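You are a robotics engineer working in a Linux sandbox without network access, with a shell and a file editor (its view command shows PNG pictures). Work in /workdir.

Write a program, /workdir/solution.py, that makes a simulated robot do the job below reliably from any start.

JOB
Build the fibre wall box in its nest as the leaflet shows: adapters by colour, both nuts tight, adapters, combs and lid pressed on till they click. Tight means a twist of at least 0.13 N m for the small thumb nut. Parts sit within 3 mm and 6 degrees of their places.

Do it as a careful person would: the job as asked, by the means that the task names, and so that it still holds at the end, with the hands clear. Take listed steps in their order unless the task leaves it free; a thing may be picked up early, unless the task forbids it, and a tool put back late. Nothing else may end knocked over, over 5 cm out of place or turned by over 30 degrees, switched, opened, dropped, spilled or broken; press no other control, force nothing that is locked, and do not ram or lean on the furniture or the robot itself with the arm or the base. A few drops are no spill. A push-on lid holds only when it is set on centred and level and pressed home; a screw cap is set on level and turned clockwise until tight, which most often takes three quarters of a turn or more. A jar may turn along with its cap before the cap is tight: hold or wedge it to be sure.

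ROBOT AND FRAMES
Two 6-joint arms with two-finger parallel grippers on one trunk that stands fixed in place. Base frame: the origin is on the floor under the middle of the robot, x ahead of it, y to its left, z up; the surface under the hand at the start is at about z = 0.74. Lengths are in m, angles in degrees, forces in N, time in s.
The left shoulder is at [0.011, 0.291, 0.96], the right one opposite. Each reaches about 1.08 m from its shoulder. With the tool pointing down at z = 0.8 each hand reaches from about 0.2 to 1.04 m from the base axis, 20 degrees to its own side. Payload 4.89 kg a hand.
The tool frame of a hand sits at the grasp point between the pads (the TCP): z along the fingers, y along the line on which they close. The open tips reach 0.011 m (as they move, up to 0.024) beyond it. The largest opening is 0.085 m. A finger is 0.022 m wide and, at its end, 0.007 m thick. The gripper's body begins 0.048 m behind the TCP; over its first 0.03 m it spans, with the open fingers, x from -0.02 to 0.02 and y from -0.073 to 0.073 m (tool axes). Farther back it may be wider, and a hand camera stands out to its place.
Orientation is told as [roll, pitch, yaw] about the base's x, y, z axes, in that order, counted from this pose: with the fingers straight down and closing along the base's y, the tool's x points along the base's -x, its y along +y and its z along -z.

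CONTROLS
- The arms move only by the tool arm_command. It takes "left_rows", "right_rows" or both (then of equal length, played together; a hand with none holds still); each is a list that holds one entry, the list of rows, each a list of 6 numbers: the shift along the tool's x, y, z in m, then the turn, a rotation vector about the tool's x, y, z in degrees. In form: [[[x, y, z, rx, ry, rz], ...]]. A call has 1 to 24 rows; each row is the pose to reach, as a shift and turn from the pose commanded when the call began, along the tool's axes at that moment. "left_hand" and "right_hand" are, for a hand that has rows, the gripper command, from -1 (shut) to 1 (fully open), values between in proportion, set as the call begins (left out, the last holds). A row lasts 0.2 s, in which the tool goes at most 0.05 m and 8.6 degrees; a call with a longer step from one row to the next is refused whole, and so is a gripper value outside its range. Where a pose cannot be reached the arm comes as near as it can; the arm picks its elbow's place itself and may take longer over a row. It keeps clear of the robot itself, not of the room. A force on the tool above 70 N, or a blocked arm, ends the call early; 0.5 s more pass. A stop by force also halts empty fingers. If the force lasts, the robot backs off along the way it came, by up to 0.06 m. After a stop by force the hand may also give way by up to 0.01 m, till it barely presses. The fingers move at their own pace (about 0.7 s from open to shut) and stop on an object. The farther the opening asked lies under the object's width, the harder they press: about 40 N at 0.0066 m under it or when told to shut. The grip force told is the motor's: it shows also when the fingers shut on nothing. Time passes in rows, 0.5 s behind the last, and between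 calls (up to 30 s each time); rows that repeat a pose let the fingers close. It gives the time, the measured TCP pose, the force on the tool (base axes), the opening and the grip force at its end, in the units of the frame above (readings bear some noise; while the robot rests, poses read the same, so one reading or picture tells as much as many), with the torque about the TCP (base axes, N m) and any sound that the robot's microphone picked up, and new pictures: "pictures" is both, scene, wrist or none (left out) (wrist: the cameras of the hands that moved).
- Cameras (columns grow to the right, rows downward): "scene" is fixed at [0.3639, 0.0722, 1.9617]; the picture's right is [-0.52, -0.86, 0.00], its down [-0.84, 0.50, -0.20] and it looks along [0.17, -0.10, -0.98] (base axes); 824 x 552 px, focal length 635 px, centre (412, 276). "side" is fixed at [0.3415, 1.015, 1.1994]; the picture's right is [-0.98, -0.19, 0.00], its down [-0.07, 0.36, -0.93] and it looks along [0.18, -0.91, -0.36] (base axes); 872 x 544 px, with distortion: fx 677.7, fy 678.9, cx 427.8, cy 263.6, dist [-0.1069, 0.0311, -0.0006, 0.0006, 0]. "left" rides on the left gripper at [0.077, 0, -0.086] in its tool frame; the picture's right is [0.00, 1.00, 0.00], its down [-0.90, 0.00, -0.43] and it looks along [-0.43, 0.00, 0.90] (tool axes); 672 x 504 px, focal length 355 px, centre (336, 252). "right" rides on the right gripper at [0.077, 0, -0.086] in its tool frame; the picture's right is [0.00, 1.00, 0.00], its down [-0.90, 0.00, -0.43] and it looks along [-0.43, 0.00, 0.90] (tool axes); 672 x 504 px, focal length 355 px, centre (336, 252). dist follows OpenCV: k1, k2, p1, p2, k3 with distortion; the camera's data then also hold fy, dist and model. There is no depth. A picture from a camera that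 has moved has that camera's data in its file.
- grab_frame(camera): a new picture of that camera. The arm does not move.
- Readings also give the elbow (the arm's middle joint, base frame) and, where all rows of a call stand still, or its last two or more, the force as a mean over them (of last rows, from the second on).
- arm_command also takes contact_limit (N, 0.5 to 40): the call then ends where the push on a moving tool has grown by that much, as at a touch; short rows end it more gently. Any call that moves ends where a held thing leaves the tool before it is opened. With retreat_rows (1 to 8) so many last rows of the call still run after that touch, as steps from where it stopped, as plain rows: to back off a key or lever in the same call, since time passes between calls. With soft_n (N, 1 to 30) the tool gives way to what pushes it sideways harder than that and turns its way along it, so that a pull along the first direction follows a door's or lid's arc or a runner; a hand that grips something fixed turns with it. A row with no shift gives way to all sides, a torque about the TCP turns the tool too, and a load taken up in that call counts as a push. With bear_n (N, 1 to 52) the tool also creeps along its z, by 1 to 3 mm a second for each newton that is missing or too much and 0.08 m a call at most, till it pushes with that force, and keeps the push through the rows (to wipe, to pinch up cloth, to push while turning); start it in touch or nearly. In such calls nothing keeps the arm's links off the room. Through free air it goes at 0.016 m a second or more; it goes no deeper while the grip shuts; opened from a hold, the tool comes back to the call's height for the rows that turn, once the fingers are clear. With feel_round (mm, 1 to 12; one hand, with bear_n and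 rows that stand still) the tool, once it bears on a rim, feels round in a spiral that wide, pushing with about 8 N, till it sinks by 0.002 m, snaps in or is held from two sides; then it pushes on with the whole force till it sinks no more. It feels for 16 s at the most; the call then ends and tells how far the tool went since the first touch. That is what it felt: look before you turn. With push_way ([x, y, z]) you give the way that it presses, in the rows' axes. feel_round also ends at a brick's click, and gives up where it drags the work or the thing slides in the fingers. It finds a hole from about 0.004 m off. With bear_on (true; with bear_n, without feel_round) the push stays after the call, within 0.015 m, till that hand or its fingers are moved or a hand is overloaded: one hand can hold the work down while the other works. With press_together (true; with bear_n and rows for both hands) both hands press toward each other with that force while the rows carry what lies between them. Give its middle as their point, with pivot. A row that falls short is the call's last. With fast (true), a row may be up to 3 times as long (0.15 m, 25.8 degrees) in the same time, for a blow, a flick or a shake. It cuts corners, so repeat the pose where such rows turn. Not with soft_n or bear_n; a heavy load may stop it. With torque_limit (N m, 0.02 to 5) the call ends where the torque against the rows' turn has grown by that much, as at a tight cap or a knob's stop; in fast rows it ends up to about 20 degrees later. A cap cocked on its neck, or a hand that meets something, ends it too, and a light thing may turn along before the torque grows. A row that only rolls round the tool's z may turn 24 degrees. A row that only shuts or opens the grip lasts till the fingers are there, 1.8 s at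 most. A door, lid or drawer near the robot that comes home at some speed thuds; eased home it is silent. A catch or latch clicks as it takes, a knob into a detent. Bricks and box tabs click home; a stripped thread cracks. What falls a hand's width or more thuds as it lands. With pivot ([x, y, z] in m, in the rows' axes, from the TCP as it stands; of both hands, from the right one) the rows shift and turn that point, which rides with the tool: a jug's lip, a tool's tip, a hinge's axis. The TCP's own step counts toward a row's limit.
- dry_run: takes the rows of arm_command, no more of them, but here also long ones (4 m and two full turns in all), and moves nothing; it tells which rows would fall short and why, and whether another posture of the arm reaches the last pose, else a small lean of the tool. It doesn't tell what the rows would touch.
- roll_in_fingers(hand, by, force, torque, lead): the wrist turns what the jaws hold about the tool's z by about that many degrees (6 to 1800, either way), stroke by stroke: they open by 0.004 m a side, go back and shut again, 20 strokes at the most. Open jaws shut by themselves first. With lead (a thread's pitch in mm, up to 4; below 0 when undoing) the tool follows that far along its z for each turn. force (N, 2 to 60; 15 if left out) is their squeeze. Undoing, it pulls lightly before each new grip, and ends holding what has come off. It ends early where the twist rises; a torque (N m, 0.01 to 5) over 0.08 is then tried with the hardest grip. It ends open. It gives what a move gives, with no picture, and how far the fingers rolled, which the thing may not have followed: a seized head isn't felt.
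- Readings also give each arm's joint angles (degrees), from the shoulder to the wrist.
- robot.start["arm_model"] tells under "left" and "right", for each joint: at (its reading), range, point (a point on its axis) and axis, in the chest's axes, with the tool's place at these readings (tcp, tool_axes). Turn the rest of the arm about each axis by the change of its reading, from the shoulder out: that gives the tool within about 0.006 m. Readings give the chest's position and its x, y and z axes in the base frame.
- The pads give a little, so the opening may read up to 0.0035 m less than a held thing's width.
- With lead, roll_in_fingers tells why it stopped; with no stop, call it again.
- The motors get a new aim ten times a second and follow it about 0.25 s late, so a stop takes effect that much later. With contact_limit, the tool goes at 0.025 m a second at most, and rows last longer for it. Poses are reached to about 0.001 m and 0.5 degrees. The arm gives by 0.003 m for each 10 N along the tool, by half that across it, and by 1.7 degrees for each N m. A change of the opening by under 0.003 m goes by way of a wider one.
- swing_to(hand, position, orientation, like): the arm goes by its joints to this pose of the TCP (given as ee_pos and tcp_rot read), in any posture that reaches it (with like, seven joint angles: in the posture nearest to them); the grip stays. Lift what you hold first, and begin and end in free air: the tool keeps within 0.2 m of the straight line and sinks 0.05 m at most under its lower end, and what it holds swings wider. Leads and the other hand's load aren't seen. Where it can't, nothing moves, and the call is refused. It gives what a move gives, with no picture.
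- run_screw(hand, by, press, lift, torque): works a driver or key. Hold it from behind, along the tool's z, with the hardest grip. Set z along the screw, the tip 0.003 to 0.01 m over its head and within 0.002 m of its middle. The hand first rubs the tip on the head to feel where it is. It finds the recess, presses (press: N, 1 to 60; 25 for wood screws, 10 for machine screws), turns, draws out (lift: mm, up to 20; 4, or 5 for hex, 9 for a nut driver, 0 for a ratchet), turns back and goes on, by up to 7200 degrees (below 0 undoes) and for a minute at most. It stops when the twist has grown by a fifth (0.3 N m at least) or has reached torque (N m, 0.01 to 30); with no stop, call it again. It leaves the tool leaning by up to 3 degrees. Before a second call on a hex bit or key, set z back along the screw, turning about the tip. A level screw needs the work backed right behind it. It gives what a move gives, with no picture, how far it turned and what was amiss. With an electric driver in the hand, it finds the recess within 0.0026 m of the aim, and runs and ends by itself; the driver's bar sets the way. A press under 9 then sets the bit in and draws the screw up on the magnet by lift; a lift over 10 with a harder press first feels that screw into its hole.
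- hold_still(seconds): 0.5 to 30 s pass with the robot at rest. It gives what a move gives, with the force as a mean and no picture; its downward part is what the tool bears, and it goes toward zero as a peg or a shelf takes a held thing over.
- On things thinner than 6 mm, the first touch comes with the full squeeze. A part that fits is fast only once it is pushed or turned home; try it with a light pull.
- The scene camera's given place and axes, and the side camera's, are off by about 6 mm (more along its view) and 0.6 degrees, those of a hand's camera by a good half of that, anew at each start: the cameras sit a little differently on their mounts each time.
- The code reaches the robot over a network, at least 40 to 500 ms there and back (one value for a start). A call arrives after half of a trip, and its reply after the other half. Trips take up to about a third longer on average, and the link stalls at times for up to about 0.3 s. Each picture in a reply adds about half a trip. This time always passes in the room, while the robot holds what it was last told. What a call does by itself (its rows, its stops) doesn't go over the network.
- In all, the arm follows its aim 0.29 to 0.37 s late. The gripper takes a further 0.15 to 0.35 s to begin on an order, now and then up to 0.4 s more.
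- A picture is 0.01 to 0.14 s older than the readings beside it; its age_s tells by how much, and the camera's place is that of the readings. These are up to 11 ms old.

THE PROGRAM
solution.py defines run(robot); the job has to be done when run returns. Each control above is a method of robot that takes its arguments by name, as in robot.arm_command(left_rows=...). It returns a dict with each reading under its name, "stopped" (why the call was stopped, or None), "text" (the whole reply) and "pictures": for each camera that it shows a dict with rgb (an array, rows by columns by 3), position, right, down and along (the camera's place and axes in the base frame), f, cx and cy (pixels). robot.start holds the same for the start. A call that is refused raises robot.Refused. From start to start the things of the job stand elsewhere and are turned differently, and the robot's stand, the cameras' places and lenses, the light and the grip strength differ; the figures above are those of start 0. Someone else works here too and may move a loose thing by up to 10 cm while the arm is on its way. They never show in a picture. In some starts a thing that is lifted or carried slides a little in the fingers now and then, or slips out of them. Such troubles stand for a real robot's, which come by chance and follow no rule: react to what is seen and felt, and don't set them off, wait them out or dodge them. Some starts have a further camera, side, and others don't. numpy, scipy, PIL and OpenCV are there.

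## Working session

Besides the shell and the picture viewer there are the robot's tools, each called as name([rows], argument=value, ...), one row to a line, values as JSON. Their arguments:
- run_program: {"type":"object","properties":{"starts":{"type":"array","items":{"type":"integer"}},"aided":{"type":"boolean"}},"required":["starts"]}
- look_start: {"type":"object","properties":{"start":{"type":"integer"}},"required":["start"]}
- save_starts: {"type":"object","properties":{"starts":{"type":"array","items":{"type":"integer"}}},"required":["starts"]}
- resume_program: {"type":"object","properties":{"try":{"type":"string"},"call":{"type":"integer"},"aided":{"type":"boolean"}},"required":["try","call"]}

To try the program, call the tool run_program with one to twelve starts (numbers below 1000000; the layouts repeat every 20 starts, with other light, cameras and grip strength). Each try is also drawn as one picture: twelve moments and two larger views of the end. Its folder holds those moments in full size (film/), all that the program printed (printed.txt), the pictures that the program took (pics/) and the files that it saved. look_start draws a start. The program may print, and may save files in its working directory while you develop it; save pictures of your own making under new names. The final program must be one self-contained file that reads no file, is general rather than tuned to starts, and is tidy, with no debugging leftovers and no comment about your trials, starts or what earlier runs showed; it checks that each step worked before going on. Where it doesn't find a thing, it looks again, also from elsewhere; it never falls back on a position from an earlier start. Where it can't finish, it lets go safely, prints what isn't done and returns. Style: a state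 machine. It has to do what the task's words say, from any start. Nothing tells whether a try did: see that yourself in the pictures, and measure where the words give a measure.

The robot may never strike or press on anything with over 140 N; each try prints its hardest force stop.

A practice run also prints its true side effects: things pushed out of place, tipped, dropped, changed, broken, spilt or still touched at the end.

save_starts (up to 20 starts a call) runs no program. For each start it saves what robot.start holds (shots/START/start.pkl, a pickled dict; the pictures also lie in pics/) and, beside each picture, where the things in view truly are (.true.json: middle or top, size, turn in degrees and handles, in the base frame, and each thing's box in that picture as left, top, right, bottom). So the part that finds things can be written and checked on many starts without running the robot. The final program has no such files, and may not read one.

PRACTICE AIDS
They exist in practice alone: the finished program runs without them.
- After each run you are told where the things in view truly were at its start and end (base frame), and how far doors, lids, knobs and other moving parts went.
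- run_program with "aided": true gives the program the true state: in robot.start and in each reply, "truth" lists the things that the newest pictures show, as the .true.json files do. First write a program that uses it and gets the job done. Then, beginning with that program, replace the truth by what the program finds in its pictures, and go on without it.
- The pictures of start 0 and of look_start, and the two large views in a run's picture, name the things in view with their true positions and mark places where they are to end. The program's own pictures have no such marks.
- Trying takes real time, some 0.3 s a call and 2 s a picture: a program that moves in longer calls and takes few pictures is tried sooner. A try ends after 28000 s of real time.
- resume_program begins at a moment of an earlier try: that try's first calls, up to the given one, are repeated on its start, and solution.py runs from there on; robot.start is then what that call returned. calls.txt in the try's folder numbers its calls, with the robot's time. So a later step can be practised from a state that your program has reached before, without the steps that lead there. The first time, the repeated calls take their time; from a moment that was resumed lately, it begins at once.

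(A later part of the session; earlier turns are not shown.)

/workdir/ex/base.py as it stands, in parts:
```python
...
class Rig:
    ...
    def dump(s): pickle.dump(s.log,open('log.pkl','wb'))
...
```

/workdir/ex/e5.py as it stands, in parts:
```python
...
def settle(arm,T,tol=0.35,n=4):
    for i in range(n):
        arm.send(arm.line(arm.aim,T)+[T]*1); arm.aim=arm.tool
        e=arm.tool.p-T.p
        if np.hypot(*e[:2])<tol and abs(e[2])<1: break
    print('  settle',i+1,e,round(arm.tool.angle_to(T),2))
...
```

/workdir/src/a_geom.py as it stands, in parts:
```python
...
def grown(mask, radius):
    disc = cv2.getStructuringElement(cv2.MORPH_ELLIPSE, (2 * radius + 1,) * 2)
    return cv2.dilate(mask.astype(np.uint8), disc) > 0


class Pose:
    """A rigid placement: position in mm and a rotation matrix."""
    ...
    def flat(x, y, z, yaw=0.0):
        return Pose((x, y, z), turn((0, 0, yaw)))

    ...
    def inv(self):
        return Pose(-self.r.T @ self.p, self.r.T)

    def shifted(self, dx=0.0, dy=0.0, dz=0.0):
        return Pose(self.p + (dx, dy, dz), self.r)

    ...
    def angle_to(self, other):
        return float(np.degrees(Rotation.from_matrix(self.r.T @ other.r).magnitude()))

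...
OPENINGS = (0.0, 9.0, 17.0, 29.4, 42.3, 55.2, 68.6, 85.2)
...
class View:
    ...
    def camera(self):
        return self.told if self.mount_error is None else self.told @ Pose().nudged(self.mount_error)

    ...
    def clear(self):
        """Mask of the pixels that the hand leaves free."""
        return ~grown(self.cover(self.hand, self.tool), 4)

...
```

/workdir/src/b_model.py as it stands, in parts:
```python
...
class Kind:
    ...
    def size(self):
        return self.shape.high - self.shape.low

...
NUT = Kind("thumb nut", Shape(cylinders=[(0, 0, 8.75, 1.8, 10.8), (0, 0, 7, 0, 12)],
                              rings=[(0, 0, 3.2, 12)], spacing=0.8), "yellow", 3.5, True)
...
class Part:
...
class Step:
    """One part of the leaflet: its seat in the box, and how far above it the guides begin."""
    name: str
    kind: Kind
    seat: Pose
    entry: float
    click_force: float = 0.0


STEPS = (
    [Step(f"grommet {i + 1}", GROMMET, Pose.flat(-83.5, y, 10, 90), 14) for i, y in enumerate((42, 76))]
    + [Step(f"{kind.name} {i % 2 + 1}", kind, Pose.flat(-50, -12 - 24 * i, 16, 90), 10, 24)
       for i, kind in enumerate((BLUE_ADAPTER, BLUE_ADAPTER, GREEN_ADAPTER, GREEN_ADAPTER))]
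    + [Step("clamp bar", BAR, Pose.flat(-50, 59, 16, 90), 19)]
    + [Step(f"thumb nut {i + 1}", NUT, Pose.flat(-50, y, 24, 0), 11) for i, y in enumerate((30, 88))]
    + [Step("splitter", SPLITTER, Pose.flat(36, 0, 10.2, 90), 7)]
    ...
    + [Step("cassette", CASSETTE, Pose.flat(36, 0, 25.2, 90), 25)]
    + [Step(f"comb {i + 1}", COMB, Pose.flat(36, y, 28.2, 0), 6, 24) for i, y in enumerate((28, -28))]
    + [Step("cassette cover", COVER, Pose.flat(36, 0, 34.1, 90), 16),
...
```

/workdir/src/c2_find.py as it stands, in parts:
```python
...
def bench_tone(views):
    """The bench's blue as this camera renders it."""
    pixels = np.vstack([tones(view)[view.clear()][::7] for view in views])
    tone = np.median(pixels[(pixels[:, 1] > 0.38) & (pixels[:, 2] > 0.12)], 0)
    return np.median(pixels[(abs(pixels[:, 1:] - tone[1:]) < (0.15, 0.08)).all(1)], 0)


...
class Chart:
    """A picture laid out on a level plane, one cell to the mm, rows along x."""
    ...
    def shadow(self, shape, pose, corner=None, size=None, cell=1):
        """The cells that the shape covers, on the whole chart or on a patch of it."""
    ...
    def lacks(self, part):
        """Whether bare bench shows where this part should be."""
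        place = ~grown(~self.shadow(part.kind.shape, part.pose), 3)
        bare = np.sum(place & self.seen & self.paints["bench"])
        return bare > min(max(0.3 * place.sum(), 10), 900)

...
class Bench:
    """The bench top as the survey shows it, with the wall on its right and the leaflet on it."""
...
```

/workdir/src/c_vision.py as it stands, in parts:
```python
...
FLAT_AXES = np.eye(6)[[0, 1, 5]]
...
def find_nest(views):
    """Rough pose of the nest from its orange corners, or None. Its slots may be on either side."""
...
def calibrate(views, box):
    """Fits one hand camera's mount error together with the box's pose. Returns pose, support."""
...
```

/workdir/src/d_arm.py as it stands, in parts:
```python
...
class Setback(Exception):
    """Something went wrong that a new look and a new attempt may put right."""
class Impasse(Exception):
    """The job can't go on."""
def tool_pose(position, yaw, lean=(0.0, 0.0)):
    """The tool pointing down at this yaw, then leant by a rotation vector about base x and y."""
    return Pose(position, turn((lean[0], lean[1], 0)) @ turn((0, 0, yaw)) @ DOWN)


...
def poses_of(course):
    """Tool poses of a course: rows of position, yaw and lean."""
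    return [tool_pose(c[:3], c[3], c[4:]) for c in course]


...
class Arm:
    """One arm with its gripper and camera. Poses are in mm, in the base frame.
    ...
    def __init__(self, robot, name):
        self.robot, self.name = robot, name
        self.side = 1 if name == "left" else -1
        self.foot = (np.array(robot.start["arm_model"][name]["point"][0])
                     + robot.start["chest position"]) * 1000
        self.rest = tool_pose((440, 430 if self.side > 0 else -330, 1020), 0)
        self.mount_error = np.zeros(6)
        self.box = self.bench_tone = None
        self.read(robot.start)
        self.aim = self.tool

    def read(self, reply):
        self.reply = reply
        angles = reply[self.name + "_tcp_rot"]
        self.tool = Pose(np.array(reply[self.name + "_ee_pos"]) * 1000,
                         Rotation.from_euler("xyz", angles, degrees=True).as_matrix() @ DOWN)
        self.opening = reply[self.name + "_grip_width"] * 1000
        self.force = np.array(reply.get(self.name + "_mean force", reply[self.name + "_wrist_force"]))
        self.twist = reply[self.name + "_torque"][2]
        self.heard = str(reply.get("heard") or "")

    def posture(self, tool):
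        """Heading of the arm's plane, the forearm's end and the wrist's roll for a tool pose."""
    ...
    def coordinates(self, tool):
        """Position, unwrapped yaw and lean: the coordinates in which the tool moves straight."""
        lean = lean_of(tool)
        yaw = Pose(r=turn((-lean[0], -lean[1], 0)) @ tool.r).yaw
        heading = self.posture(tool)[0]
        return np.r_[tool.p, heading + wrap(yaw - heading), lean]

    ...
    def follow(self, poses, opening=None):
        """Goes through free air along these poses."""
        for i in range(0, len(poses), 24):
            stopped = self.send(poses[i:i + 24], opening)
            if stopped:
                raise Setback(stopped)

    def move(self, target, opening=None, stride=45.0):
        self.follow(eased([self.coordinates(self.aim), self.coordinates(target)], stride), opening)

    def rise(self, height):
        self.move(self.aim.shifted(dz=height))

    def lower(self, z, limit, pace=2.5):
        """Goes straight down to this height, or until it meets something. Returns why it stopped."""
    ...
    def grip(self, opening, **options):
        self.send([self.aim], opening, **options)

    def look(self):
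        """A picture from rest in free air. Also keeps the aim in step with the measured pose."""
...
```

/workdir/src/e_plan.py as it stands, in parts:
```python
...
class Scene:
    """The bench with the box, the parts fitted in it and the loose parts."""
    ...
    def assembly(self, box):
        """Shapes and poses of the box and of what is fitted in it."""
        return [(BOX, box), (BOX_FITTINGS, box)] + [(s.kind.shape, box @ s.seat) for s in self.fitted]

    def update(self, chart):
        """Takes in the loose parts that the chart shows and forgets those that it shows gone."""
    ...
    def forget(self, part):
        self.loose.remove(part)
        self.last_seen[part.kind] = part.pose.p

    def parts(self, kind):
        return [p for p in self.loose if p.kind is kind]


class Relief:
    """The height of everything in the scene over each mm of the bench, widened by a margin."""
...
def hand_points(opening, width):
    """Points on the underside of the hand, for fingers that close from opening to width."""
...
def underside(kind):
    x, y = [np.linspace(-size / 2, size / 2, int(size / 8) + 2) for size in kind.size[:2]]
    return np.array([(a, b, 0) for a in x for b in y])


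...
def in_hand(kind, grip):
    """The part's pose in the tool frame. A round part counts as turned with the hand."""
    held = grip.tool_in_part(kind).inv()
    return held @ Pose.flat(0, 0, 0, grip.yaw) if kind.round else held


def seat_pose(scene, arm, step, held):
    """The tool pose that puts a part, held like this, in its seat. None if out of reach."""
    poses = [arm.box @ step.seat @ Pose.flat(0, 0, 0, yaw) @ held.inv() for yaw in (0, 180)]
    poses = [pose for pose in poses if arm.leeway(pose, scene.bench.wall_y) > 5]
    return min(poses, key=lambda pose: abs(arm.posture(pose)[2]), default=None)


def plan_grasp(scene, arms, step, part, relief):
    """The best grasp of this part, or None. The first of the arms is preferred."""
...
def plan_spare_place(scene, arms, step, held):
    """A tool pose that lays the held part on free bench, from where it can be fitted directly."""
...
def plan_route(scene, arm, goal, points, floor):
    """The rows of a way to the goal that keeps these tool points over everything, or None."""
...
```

```bash
cd /workdir; python3 - <<'E'
import re
p='src/c2_find.py'; s=open(p).read()
s=s.replace('''        """Whether bare bench shows where this part should be."""
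        place = ~grown(~self.shadow(part.kind.shape, part.pose), 3)
''','''        """Whether bare bench shows where this part's top should be."""
        shape, raised = part.kind.shape, part.pose.shifted(dz=0.6 * part.kind.size[2])
        place = ~grown(~(self.shadow(shape, part.pose) & self.shadow(shape, raised)), 3)
''')
open(p,'w').write(s)
p='src/d_arm.py'; s=open(p).read()
s=s.replace('''        self.box = self.bench_tone = None
''','''        self.box = self.bench_tone = None
        self.clicked = False
''')
s=s.replace('''        self.heard = str(reply.get("heard") or "")
''','''        self.clicked |= "snap" in str(reply.get("heard"))
''')
s=s.replace('''    def rise(self, height):''','''    def settle(self, target):
        """Moves to a pose in free air and corrects until the measured pose agrees."""
        for _ in range(3):
            self.move(target, stride=20.0)
            if np.hypot(*(self.tool.p - target.p)[:2]) < 0.45 and self.tool.angle_to(target) < 0.4:
                return
            self.aim = self.tool
        self.aim = target

    def rise(self, height):''')
open(p,'w').write(s)
p='src/b_model.py'; s=open(p).read()
s=s.replace('''    """One part of the leaflet: its seat in the box, and how far above it the guides begin."""
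    name: str
    kind: Kind
    seat: Pose
    entry: float
    click_force: float = 0.0
''','''    """One part of the leaflet and its seat in the box.

    Its guides begin at entry above the seat, and from standoff on it must be pressed or screwed.
    """
    name: str
    kind: Kind
    seat: Pose
    entry: float
    standoff: float = 0.0
    click_force: float = 0.0
''')
s=s.replace("16, 90), 10, 24)","16, 90), 10, 1.5, 24)").replace("24, 0), 11)","24, 0), 11, 5)").replace("28.2, 0), 6, 24)","28.2, 0), 6, 1.0, 24)").replace("28, 55)","28, 5, 55)")
open(p,'w').write(s)
E
cat > src/f_job.py <<'E'


# ---------------------------------------------------------------- the job

WIDE_OPEN = OPENINGS[-1]
SURVEY_STATIONS = ((780, -18), (690, 0), (470, 0))
SURVEY_LANES = (280, 170, 350)
TIGHT_TWIST = 0.13
SETBACKS_PER_STEP = 10


class State(Enum):
    SURVEY = auto()
    APPROACH = auto()
    SEARCH = auto()
    GRASP = auto()
    CARRY = auto()
    SET_ASIDE = auto()
    INSERT = auto()
    PRESS = auto()
    SCREW = auto()
    RELEASE = auto()
    CHECK = auto()
    RECOVER = auto()
    LEAVE = auto()
    DONE = auto()


class Job:
    """The state machine. Each state is a method of its name that returns the next state."""

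    def __init__(self, robot):
        self.robot = robot
        self.arms = [Arm(robot, "left"), Arm(robot, "right")]
        self.scene = self.grasp_plan = self.held = self.seat = None
        self.surveys = self.searches = self.setbacks = 0

    @property
    def arm(self):
        return self.arms[0]

    @property
    def to_do(self):
        return STEPS[len(self.scene.fitted) if self.scene else 0:]

    @property
    def step(self):
        return self.to_do[0]

    def work(self):
        state = State.SURVEY
        while state is not State.DONE:
            try:
                state = getattr(self, state.name.lower())()
            except (Setback, self.robot.Refused) as why:
                print(f"Setback in {state.name}: {why}")
                self.setbacks += 1
                if state is State.LEAVE:
                    break
                state = State.RECOVER if self.setbacks <= SETBACKS_PER_STEP else State.LEAVE
            except Impasse as why:
                print(f"Can't go on: {why}")
                state = State.LEAVE
        print("Not done: " + ", ".join(s.name for s in self.to_do) if self.to_do else "The box is built.")

    # ---- moving and looking

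    def travel(self, goal, opening=None):
        """Takes the working hand, with what it holds, to the goal over everything in the scene."""
        width = round(self.arm.opening)
        if self.held:
            points, floor = np.vstack([hand_points(width, width), self.held(underside(self.step.kind))]), 14
        else:
            points, floor = hand_points(WIDE_OPEN, width), 50
        rows = plan_route(self.scene, self.arm, goal, points, floor)
        if rows is None:
            raise Setback("no free way for the arm")
        self.arm.follow(rows, opening)

    def take_over(self, arm):
        """Makes this arm the working one and puts the other to rest."""
        if arm is not self.arm:
            self.travel(self.arm.rest, WIDE_OPEN)
            self.arms.reverse()

    def note(self, arm, view):
        self.scene.update(Chart(view, arm.bench_tone, arm.box.p[2]))

    def sweep(self):
        """Pictures of the whole bench from both hands, each time from other places."""
        lane = SURVEY_LANES[self.surveys % len(SURVEY_LANES)]
        self.surveys += 1
        views = {}
        for arm in self.arms:
            views[arm] = []
            for x, pitch in SURVEY_STATIONS:
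                arm.move(tool_pose((x, lane * arm.side, arm.rest.p[2]), 0, (0, pitch)), WIDE_OPEN)
                views[arm].append(arm.look())
            arm.move(arm.rest)
        return views

    def measure_box(self, arm, nest):
        """Calibrates the arm's camera on the box. Returns whether the model fits the pictures."""
        views = []
        for place, yaw, lean in (((-10, 0, 150), 0, (0, 0)), ((-30, 0, 110), 0, (0, -25)),
                                 ((-20, -30, 85), -90, (0, 0)), ((-20, 30, 85), 90, (0, 0)),
                                 ((-20, 0, 110), 90 * arm.side, (-22 * arm.side, 0))):
            arm.move(tool_pose(nest(place), yaw + nest.yaw, lean))
            views.append(arm.look())
        arm.rise(60)
        arm.move(arm.rest)
        arm.mount_error[:] = 0
        arm.box, support = calibrate(views, nest)
        return support > 0.6

    def surroundings(self, part=None):
        """Shapes and poses of all that may hide a part in a picture."""
        return self.scene.assembly(self.arm.box) + [(p.kind.shape, p.pose) for p in self.scene.loose
                                                    if p is not part]

    def pinpoint(self, part, view):
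        """Fits a loose part's pose to a close picture. Returns whether it is really there."""
        kind, others = part.kind, self.surroundings(part)
        turns = (0, -12, 12, -25, 25) if kind.size[0] < 40 and not kind.round else (0,)
        pose, support = max((fit_edges([view], kind.shape, part.pose @ Pose.flat(0, 0, 0, yaw),
                                       kind.free_axes, (9, 6, 4, 3, 2, 1.5), others) for yaw in turns),
                            key=itemgetter(1))
        if support > 0.45:
            part.pose = pose
        return support > 0.45

    def slide_seen(self, view):
        """How far the held part is off its place in the fingers: mm across the view, degrees."""
        kind, place = self.step.kind, view.tool @ self.held
        closing = view.tool.r[:, 1]
        across = np.cross(closing, place(kind.size * (0, 0, 0.5)) - view.camera.p)
        across /= np.linalg.norm(across)
        axes = np.array([np.r_[across, 0, 0, 0]] + [np.r_[0, 0, 0, closing]] * int(kind.size[0] > 60))
        found, support = fit_edges([view], kind.shape, place, axes, (8, 5, 3, 2, 1.5))
        return (found.p - place.p) @ across, found.angle_to(place), support

    def holds_part(self):
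        return abs(self.arm.opening - self.grasp_plan.grip.width + 1) < 3

    def ease(self):
        """Takes the push off what the hand bears on."""
        self.arm.move(self.arm.aim.shifted(dz=self.arm.tool.p[2] - self.arm.aim.p[2]), stride=10)

    def let_go(self):
        self.ease()
        self.arm.grip(self.arm.opening + 9)
        self.held = None
        self.arm.rise(45)

    # ---- states

    def survey(self):
        """Finds the nest, calibrates both hand cameras on it and lists the loose parts."""
        if self.surveys == len(SURVEY_LANES):
            raise Impasse("the box in its nest is not to be found")
        views = self.sweep()
        nest = find_nest(sum(views.values(), []))
        if nest is None or not all(self.measure_box(arm, nest) for arm in self.arms):
            return State.SURVEY
        charts = []
        for arm in self.arms:
            arm.bench_tone = bench_tone(views[arm])
            charts += [Chart(view, arm.bench_tone, arm.box.p[2]) for view in views[arm]]
        self.scene = Scene(self.arm.box, Bench(charts, self.arm.box))
        for chart in charts:
            self.scene.update(chart)
        return State.APPROACH

    def missing(self):
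        kinds = [step.kind for step in self.to_do]
        return [kind for kind in kinds if len(self.scene.parts(kind)) < kinds.count(kind)]

    def choose(self, parts):
        plans = [plan_grasp(self.scene, self.arms, self.step, part, Relief(self.scene, 1, part))
                 for part in parts]
        if not any(plans):
            raise Impasse(f"no way to take hold of the {self.step.kind.name}")
        return min(filter(None, plans), key=lambda plan: plan.cost)

    def approach(self):
        """Brings a hand over the next part and measures where it lies now."""
        kind = self.step.kind
        if not self.missing():
            self.searches = 0
        elif self.searches < 4:
            return State.SEARCH
        if not self.scene.parts(kind):
            raise Impasse(f"no {kind.name} is to be found")
        plan = self.choose(self.scene.parts(kind))
        self.take_over(plan.arm)
        self.travel(plan.tool.shifted(dz=max(50, 0.5 * kind.size.max())), WIDE_OPEN)
        view = self.arm.look()
        self.note(self.arm, view)
        near = [p for p in self.scene.parts(kind) if np.linalg.norm(p.pose.p - plan.part.pose.p) < 12]
        if not near:
            raise Setback(f"the {kind.name} is not where it was")
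        if not self.pinpoint(near[0], view):
            self.scene.forget(near[0])
            raise Setback(f"what looked like the {kind.name} does not fit its shape")
        self.grasp_plan = self.choose(near[:1])
        return State.GRASP

    def search(self):
        """Looks for missing parts: first around where they were last, then over the whole bench."""
        self.searches += 1
        spot = self.scene.last_seen.get(self.missing()[0])
        if self.searches == 1 and spot is not None:
            self.take_over(max(self.arms, key=lambda arm: arm.side * spot[1] + 100 * (arm is self.arm)))
            self.travel(tool_pose((min(spot[0] - 20, 780), max(spot[1], self.scene.bench.wall_y + 270),
                                   self.scene.box.p[2] + 190), 0), WIDE_OPEN)
            self.note(self.arm, self.arm.look())
        else:
            self.travel(self.arm.rest, WIDE_OPEN)
            for arm, views in self.sweep().items():
                for view in views:
                    self.note(arm, view)
        return State.APPROACH

    def grasp(self):
        """Closes on the part and notes how it sits in the fingers."""
        plan, kind = self.grasp_plan, self.step.kind
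        self.take_over(plan.arm)
        arm, above = self.arm, plan.tool.shifted(dz=25)
        if arm.aim.angle_to(above) > 10 or np.hypot(*(arm.aim.p - above.p)[:2]) > 12:
            self.travel(plan.tool.shifted(dz=50))
        arm.move(above.shifted(dz=25), plan.grip.opening)
        arm.settle(above)
        if arm.lower(plan.tool.p[2], 7, pace=4):
            raise Setback(f"the fingers met something on the way down to the {kind.name}")
        arm.grip(0)
        if not self.holds_part():
            raise Setback(f"the fingers closed to {arm.opening:.0f} mm, not on the {kind.name}")
        self.scene.forget(plan.part)
        arm.send([arm.aim], pictures="wrist")
        view, tool = arm.view(), arm.tool
        place = tool @ in_hand(kind, plan.grip)
        length = np.r_[tool.r[:2, 0], 0] / np.linalg.norm(tool.r[:2, 0])
        place.p += length * ((plan.part.pose.p - place.p) @ length)
        place.p[2] = plan.part.pose.p[2]
        axes = [np.r_[length, 0, 0, 0]]
        if kind.knob:
            place.r, axes = plan.part.pose.r, FLAT_AXES
        fitted, support = fit_edges([view], kind.shape, place, np.array(axes), (4, 3, 2, 1.5),
                                    self.surroundings())
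        self.held = tool.inv() @ (fitted if support > 0.5 else place)
        self.reference = self.slide_seen(view)
        return State.CARRY if plan.direct else State.SET_ASIDE

    def carry(self):
        """Takes the part over its seat and makes sure that it has not slid."""
        self.seat = seat_pose(self.scene, self.arm, self.step, self.held)
        if self.seat is None:
            return State.SET_ASIDE
        self.travel(self.seat.shifted(dz=self.step.entry + 10))
        shift, tilt, support = self.slide_seen(self.arm.look())
        if not self.holds_part():
            raise Setback("the part is no longer in the fingers")
        if abs(shift - self.reference[0]) > 1.3 or tilt > 2.5 or support < 0.6 * self.reference[2]:
            raise Setback("the part has slid in the fingers")
        return State.INSERT

    def set_aside(self):
        """Lays the held part on free bench, to take it anew."""
        place = plan_spare_place(self.scene, self.arms, self.step, self.held)
        if place is None:
            raise Impasse(f"no free place for the {self.step.kind.name}")
        self.travel(place.shifted(dz=25))
        self.arm.lower(place.p[2] - 6, 5, pace=3)
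        pose = place @ self.held
        self.let_go()
        self.scene.loose.append(Part(self.step.kind, Pose.flat(*pose.p[:2], self.arm.box.p[2], pose.yaw), np.inf))
        return State.APPROACH

    def insert(self):
        """Lowers the part into its guides, trying a little to each side if it stands on them."""
        arm, step = self.arm, self.step
        arm.clicked = False
        for dx, dy in ((0, 0), (1, 0), (-1, 0), (0, 1), (0, -1)):
            arm.settle(self.seat.shifted(dx, dy, step.entry + 3))
            arm.lower(self.seat.p[2] - 2.5, 10, pace=2)
            if not self.holds_part():
                raise Setback("the part is no longer in the fingers")
            if arm.tool.p[2] - self.seat.p[2] < step.standoff + 1.6:
                return State.SCREW if step.kind is NUT else State.PRESS if step.click_force else State.RELEASE
            arm.move(arm.aim.shifted(dz=self.seat.p[2] + step.entry + 3 - arm.aim.p[2]), stride=10)
        raise Setback(f"{step.name} does not go into its seat")

    def press(self):
        """Pushes down, a little harder each time, until the part clicks."""
        arm = self.arm
        for _ in range(16):
            if arm.clicked or arm.force[2] > self.step.click_force:
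                break
            arm.follow([arm.aim.shifted(dz=-dz) for dz in (1.5, 3, 3, 3)])
        return State.RELEASE

    def screw(self):
        """Runs the nut down with a light grip, then tightens it with a hard one."""
        arm = self.arm
        self.ease()
        x, y, z = *(arm.box @ self.step.seat).p[:2], arm.tool.p[2]
        heading = arm.posture(arm.tool)[0]
        idle = []

        def roll(to, height, pace, **options):
            start = arm.coordinates(arm.aim)
            course = np.linspace(start, (x, y, height, heading + to, 0, 0),
                                 2 + int(abs(heading + to - start[3]) / pace))
            return arm.send(poses_of(course[1:]), **options)

        def regrip(opening):
            arm.grip(23)
            roll(135, z, 22.6)
            idle.append(arm.twist)
            arm.grip(opening)

        for _ in range(12):
            regrip(14.5)
            z = max(z - 0.6, self.seat.p[2])
            if roll(-135, z, 22.6, torque_limit=0.06):
                break
        else:
            raise Setback(f"{self.step.name} does not come tight")
        regrip(0)
        twists = []
        for angle in range(130, -130, -5):
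            roll(angle, z, 2.6)
            twists.append(arm.twist - np.mean(idle))
            if np.mean(twists[-3:]) > 1.27 * TIGHT_TWIST and len(twists) > 2:
                return State.RELEASE
            if np.mean(twists[-10:]) > 1.08 * TIGHT_TWIST and len(twists) > 12:
                return State.RELEASE
        raise Setback(f"{self.step.name} does not come tight")

    def release(self):
        self.let_go()
        return State.CHECK

    def check(self):
        """Looks whether the part sits in its place."""
        arm, step = self.arm, self.step
        self.travel(self.seat.shifted(dz=max(50, 0.5 * step.kind.size.max())), WIDE_OPEN)
        seat = arm.box @ step.seat
        found, support = fit_edges([arm.look()], step.kind.shape, seat, step.kind.free_axes,
                                   (6, 4, 3, 2, 1.5), self.surroundings())
        print("check", step.name, (found.p - seat.p).round(1), round(found.angle_to(seat), 1), round(support, 2), arm.clicked)
        self.scene.fitted.append(step)
        self.setbacks = 0
        return State.APPROACH if self.to_do else State.LEAVE

    def recover(self):
        """Gets the hand free and empty after a setback."""
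        arm = self.arm
        if self.scene is None:
            return State.SURVEY
        if self.held and self.holds_part():
            return State.SET_ASIDE
        if self.held:
            self.scene.last_seen[self.step.kind] = arm.tool.p
        self.held = None
        arm.grip(arm.opening + 9)
        arm.rise(30)
        return State.APPROACH

    def leave(self):
        """Puts down what is held and takes the hands clear."""
        if self.held:
            self.set_aside()
        if self.scene:
            self.travel(self.arm.rest, WIDE_OPEN)
        return State.DONE


def run(robot):
    Job(robot).work()
E
cat > src/z_dev.py <<'E'


import pickle, sys, time, traceback
np.set_printoptions(precision=1, suppress=True, linewidth=200)
LOG = []; CALLS = [0]; JOB = [None]; ST = ['']
def _pp(p): return None if p is None else (p.p.copy(), p.r.copy())
_send = Arm.send
def send(self, poses, opening=None, **o):
    z0 = self.aim
    r = _send(self, poses, opening, **o); CALLS[0] += 1
    j = JOB[0]
    ref = j.seat if j and j.seat is not None and ST[0] in ('insert', 'press', 'screw', 'release') else poses[-1]
    print(f"   #{CALLS[0]} t{self.reply['t']:.0f} {self.name[0]} n{len(poses)} p{self.tool.p} d{self.tool.p - ref.p} a{self.tool.angle_to(ref):.1f} F{self.force} T{self.twist:.2f} w{self.opening:.1f}",
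          opening if opening is not None else '', self.reply.get('heard') or '', r or '')
    if 'pictures' in o:
        pic = dict(self.reply['pictures'][self.name]); pic.pop('rgb')
        LOG.append(dict(call=CALLS[0], tag=ST[0] + ' ' + (j.to_do[0].name if j.to_do else ''), h=self.name, pic=pic, tool=_pp(self.tool), opening=self.opening,
                        me=self.mount_error.copy(), held=_pp(j.held), box=_pp(self.box), truth=self.reply.get('truth'), tone=self.bench_tone,
                        fitted=len(j.scene.fitted) if j.scene else 0, loose=[(p.kind.name, _pp(p.pose)) for p in j.scene.loose] if j.scene else []))
    return r
Arm.send = send
def _wrap(name):
    f = getattr(Job, name)
    def g(self):
        ST[0] = name; t = time.process_time()
        print(f"{name.upper()} {self.to_do[0].name if self.to_do else ''}")
        r = f(self)
        if name == 'survey' and self.scene:
            print('  boxes', [(a.box.p, round(a.box.yaw, 2), a.mount_error) for a in self.arms], 'missing', [k.name for k in self.missing()], len(self.scene.loose))
        if name == 'approach' and r is State.GRASP:
            g_ = self.grasp_plan; print('  plan', g_.arm.name, g_.part.pose.p, round(g_.part.pose.yaw, 1), round(g_.cost, 1), g_.direct, [round(float(v), 1) for v in vars(g_.grip).values()])
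        if name == 'grasp': print('  held', self.held.p, round(self.held.tilt, 1), round(self.held.yaw, 1))
        return r
    setattr(Job, name, g)
for _s in State:
    if _s is not State.DONE: _wrap(_s.name.lower())
_fit = fit_edges
def fit_edges(views, shape, pose, axes, *a, **k):
    p, s = _fit(views, shape, pose, axes, *a, **k)
    if len(views) == 1 and ST[0] != 'survey': print(f"     fit {sys._getframe(1).f_code.co_name} d{p.p - pose.p} a{p.angle_to(pose):.1f} s{s:.2f}")
    return p, s
def run(robot):
    JOB[0] = Job(robot)
    try: JOB[0].work()
    except Exception: traceback.print_exc(file=sys.stdout)
    finally: pickle.dump(LOG, open('log.pkl', 'wb')); print('cpu', time.process_time())
E
cat > mk.sh <<'E'
#!/bin/bash
# usage: mk.sh [dev files]   (appended after the program)
cd /workdir && cat src/a_geom.py src/b_model.py src/c_vision.py src/c2_find.py src/d_arm.py src/e_plan.py src/f_job.py "$@" > solution.py && python3 -c "import solution"
E
./mk.sh src/z_dev.py; python3 t7.py 2>&1 | grep -v "^   "
```

```text
21 17 []
  time 6
23 17 []
  time 8
24 17 []
  time 9
26 17 []
  time 7
27 17 []
  time 8
29 17 []
  time 23
32 17 []
  time 8
34 17 []
  time 8
38 17 []
  time 18
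```

```bash
cd /workdir; ls src; tail -5 solution.py
```

```text
a_geom.py
b_model.py
c2_find.py
c_vision.py
d_arm.py
e_plan.py
f_job.py
z_dev.py
def run(robot):
    JOB[0] = Job(robot)
    try: JOB[0].work()
    except Exception: traceback.print_exc(file=sys.stdout)
    finally: pickle.dump(LOG, open('log.pkl', 'wb')); print('cpu', time.process_time())
```

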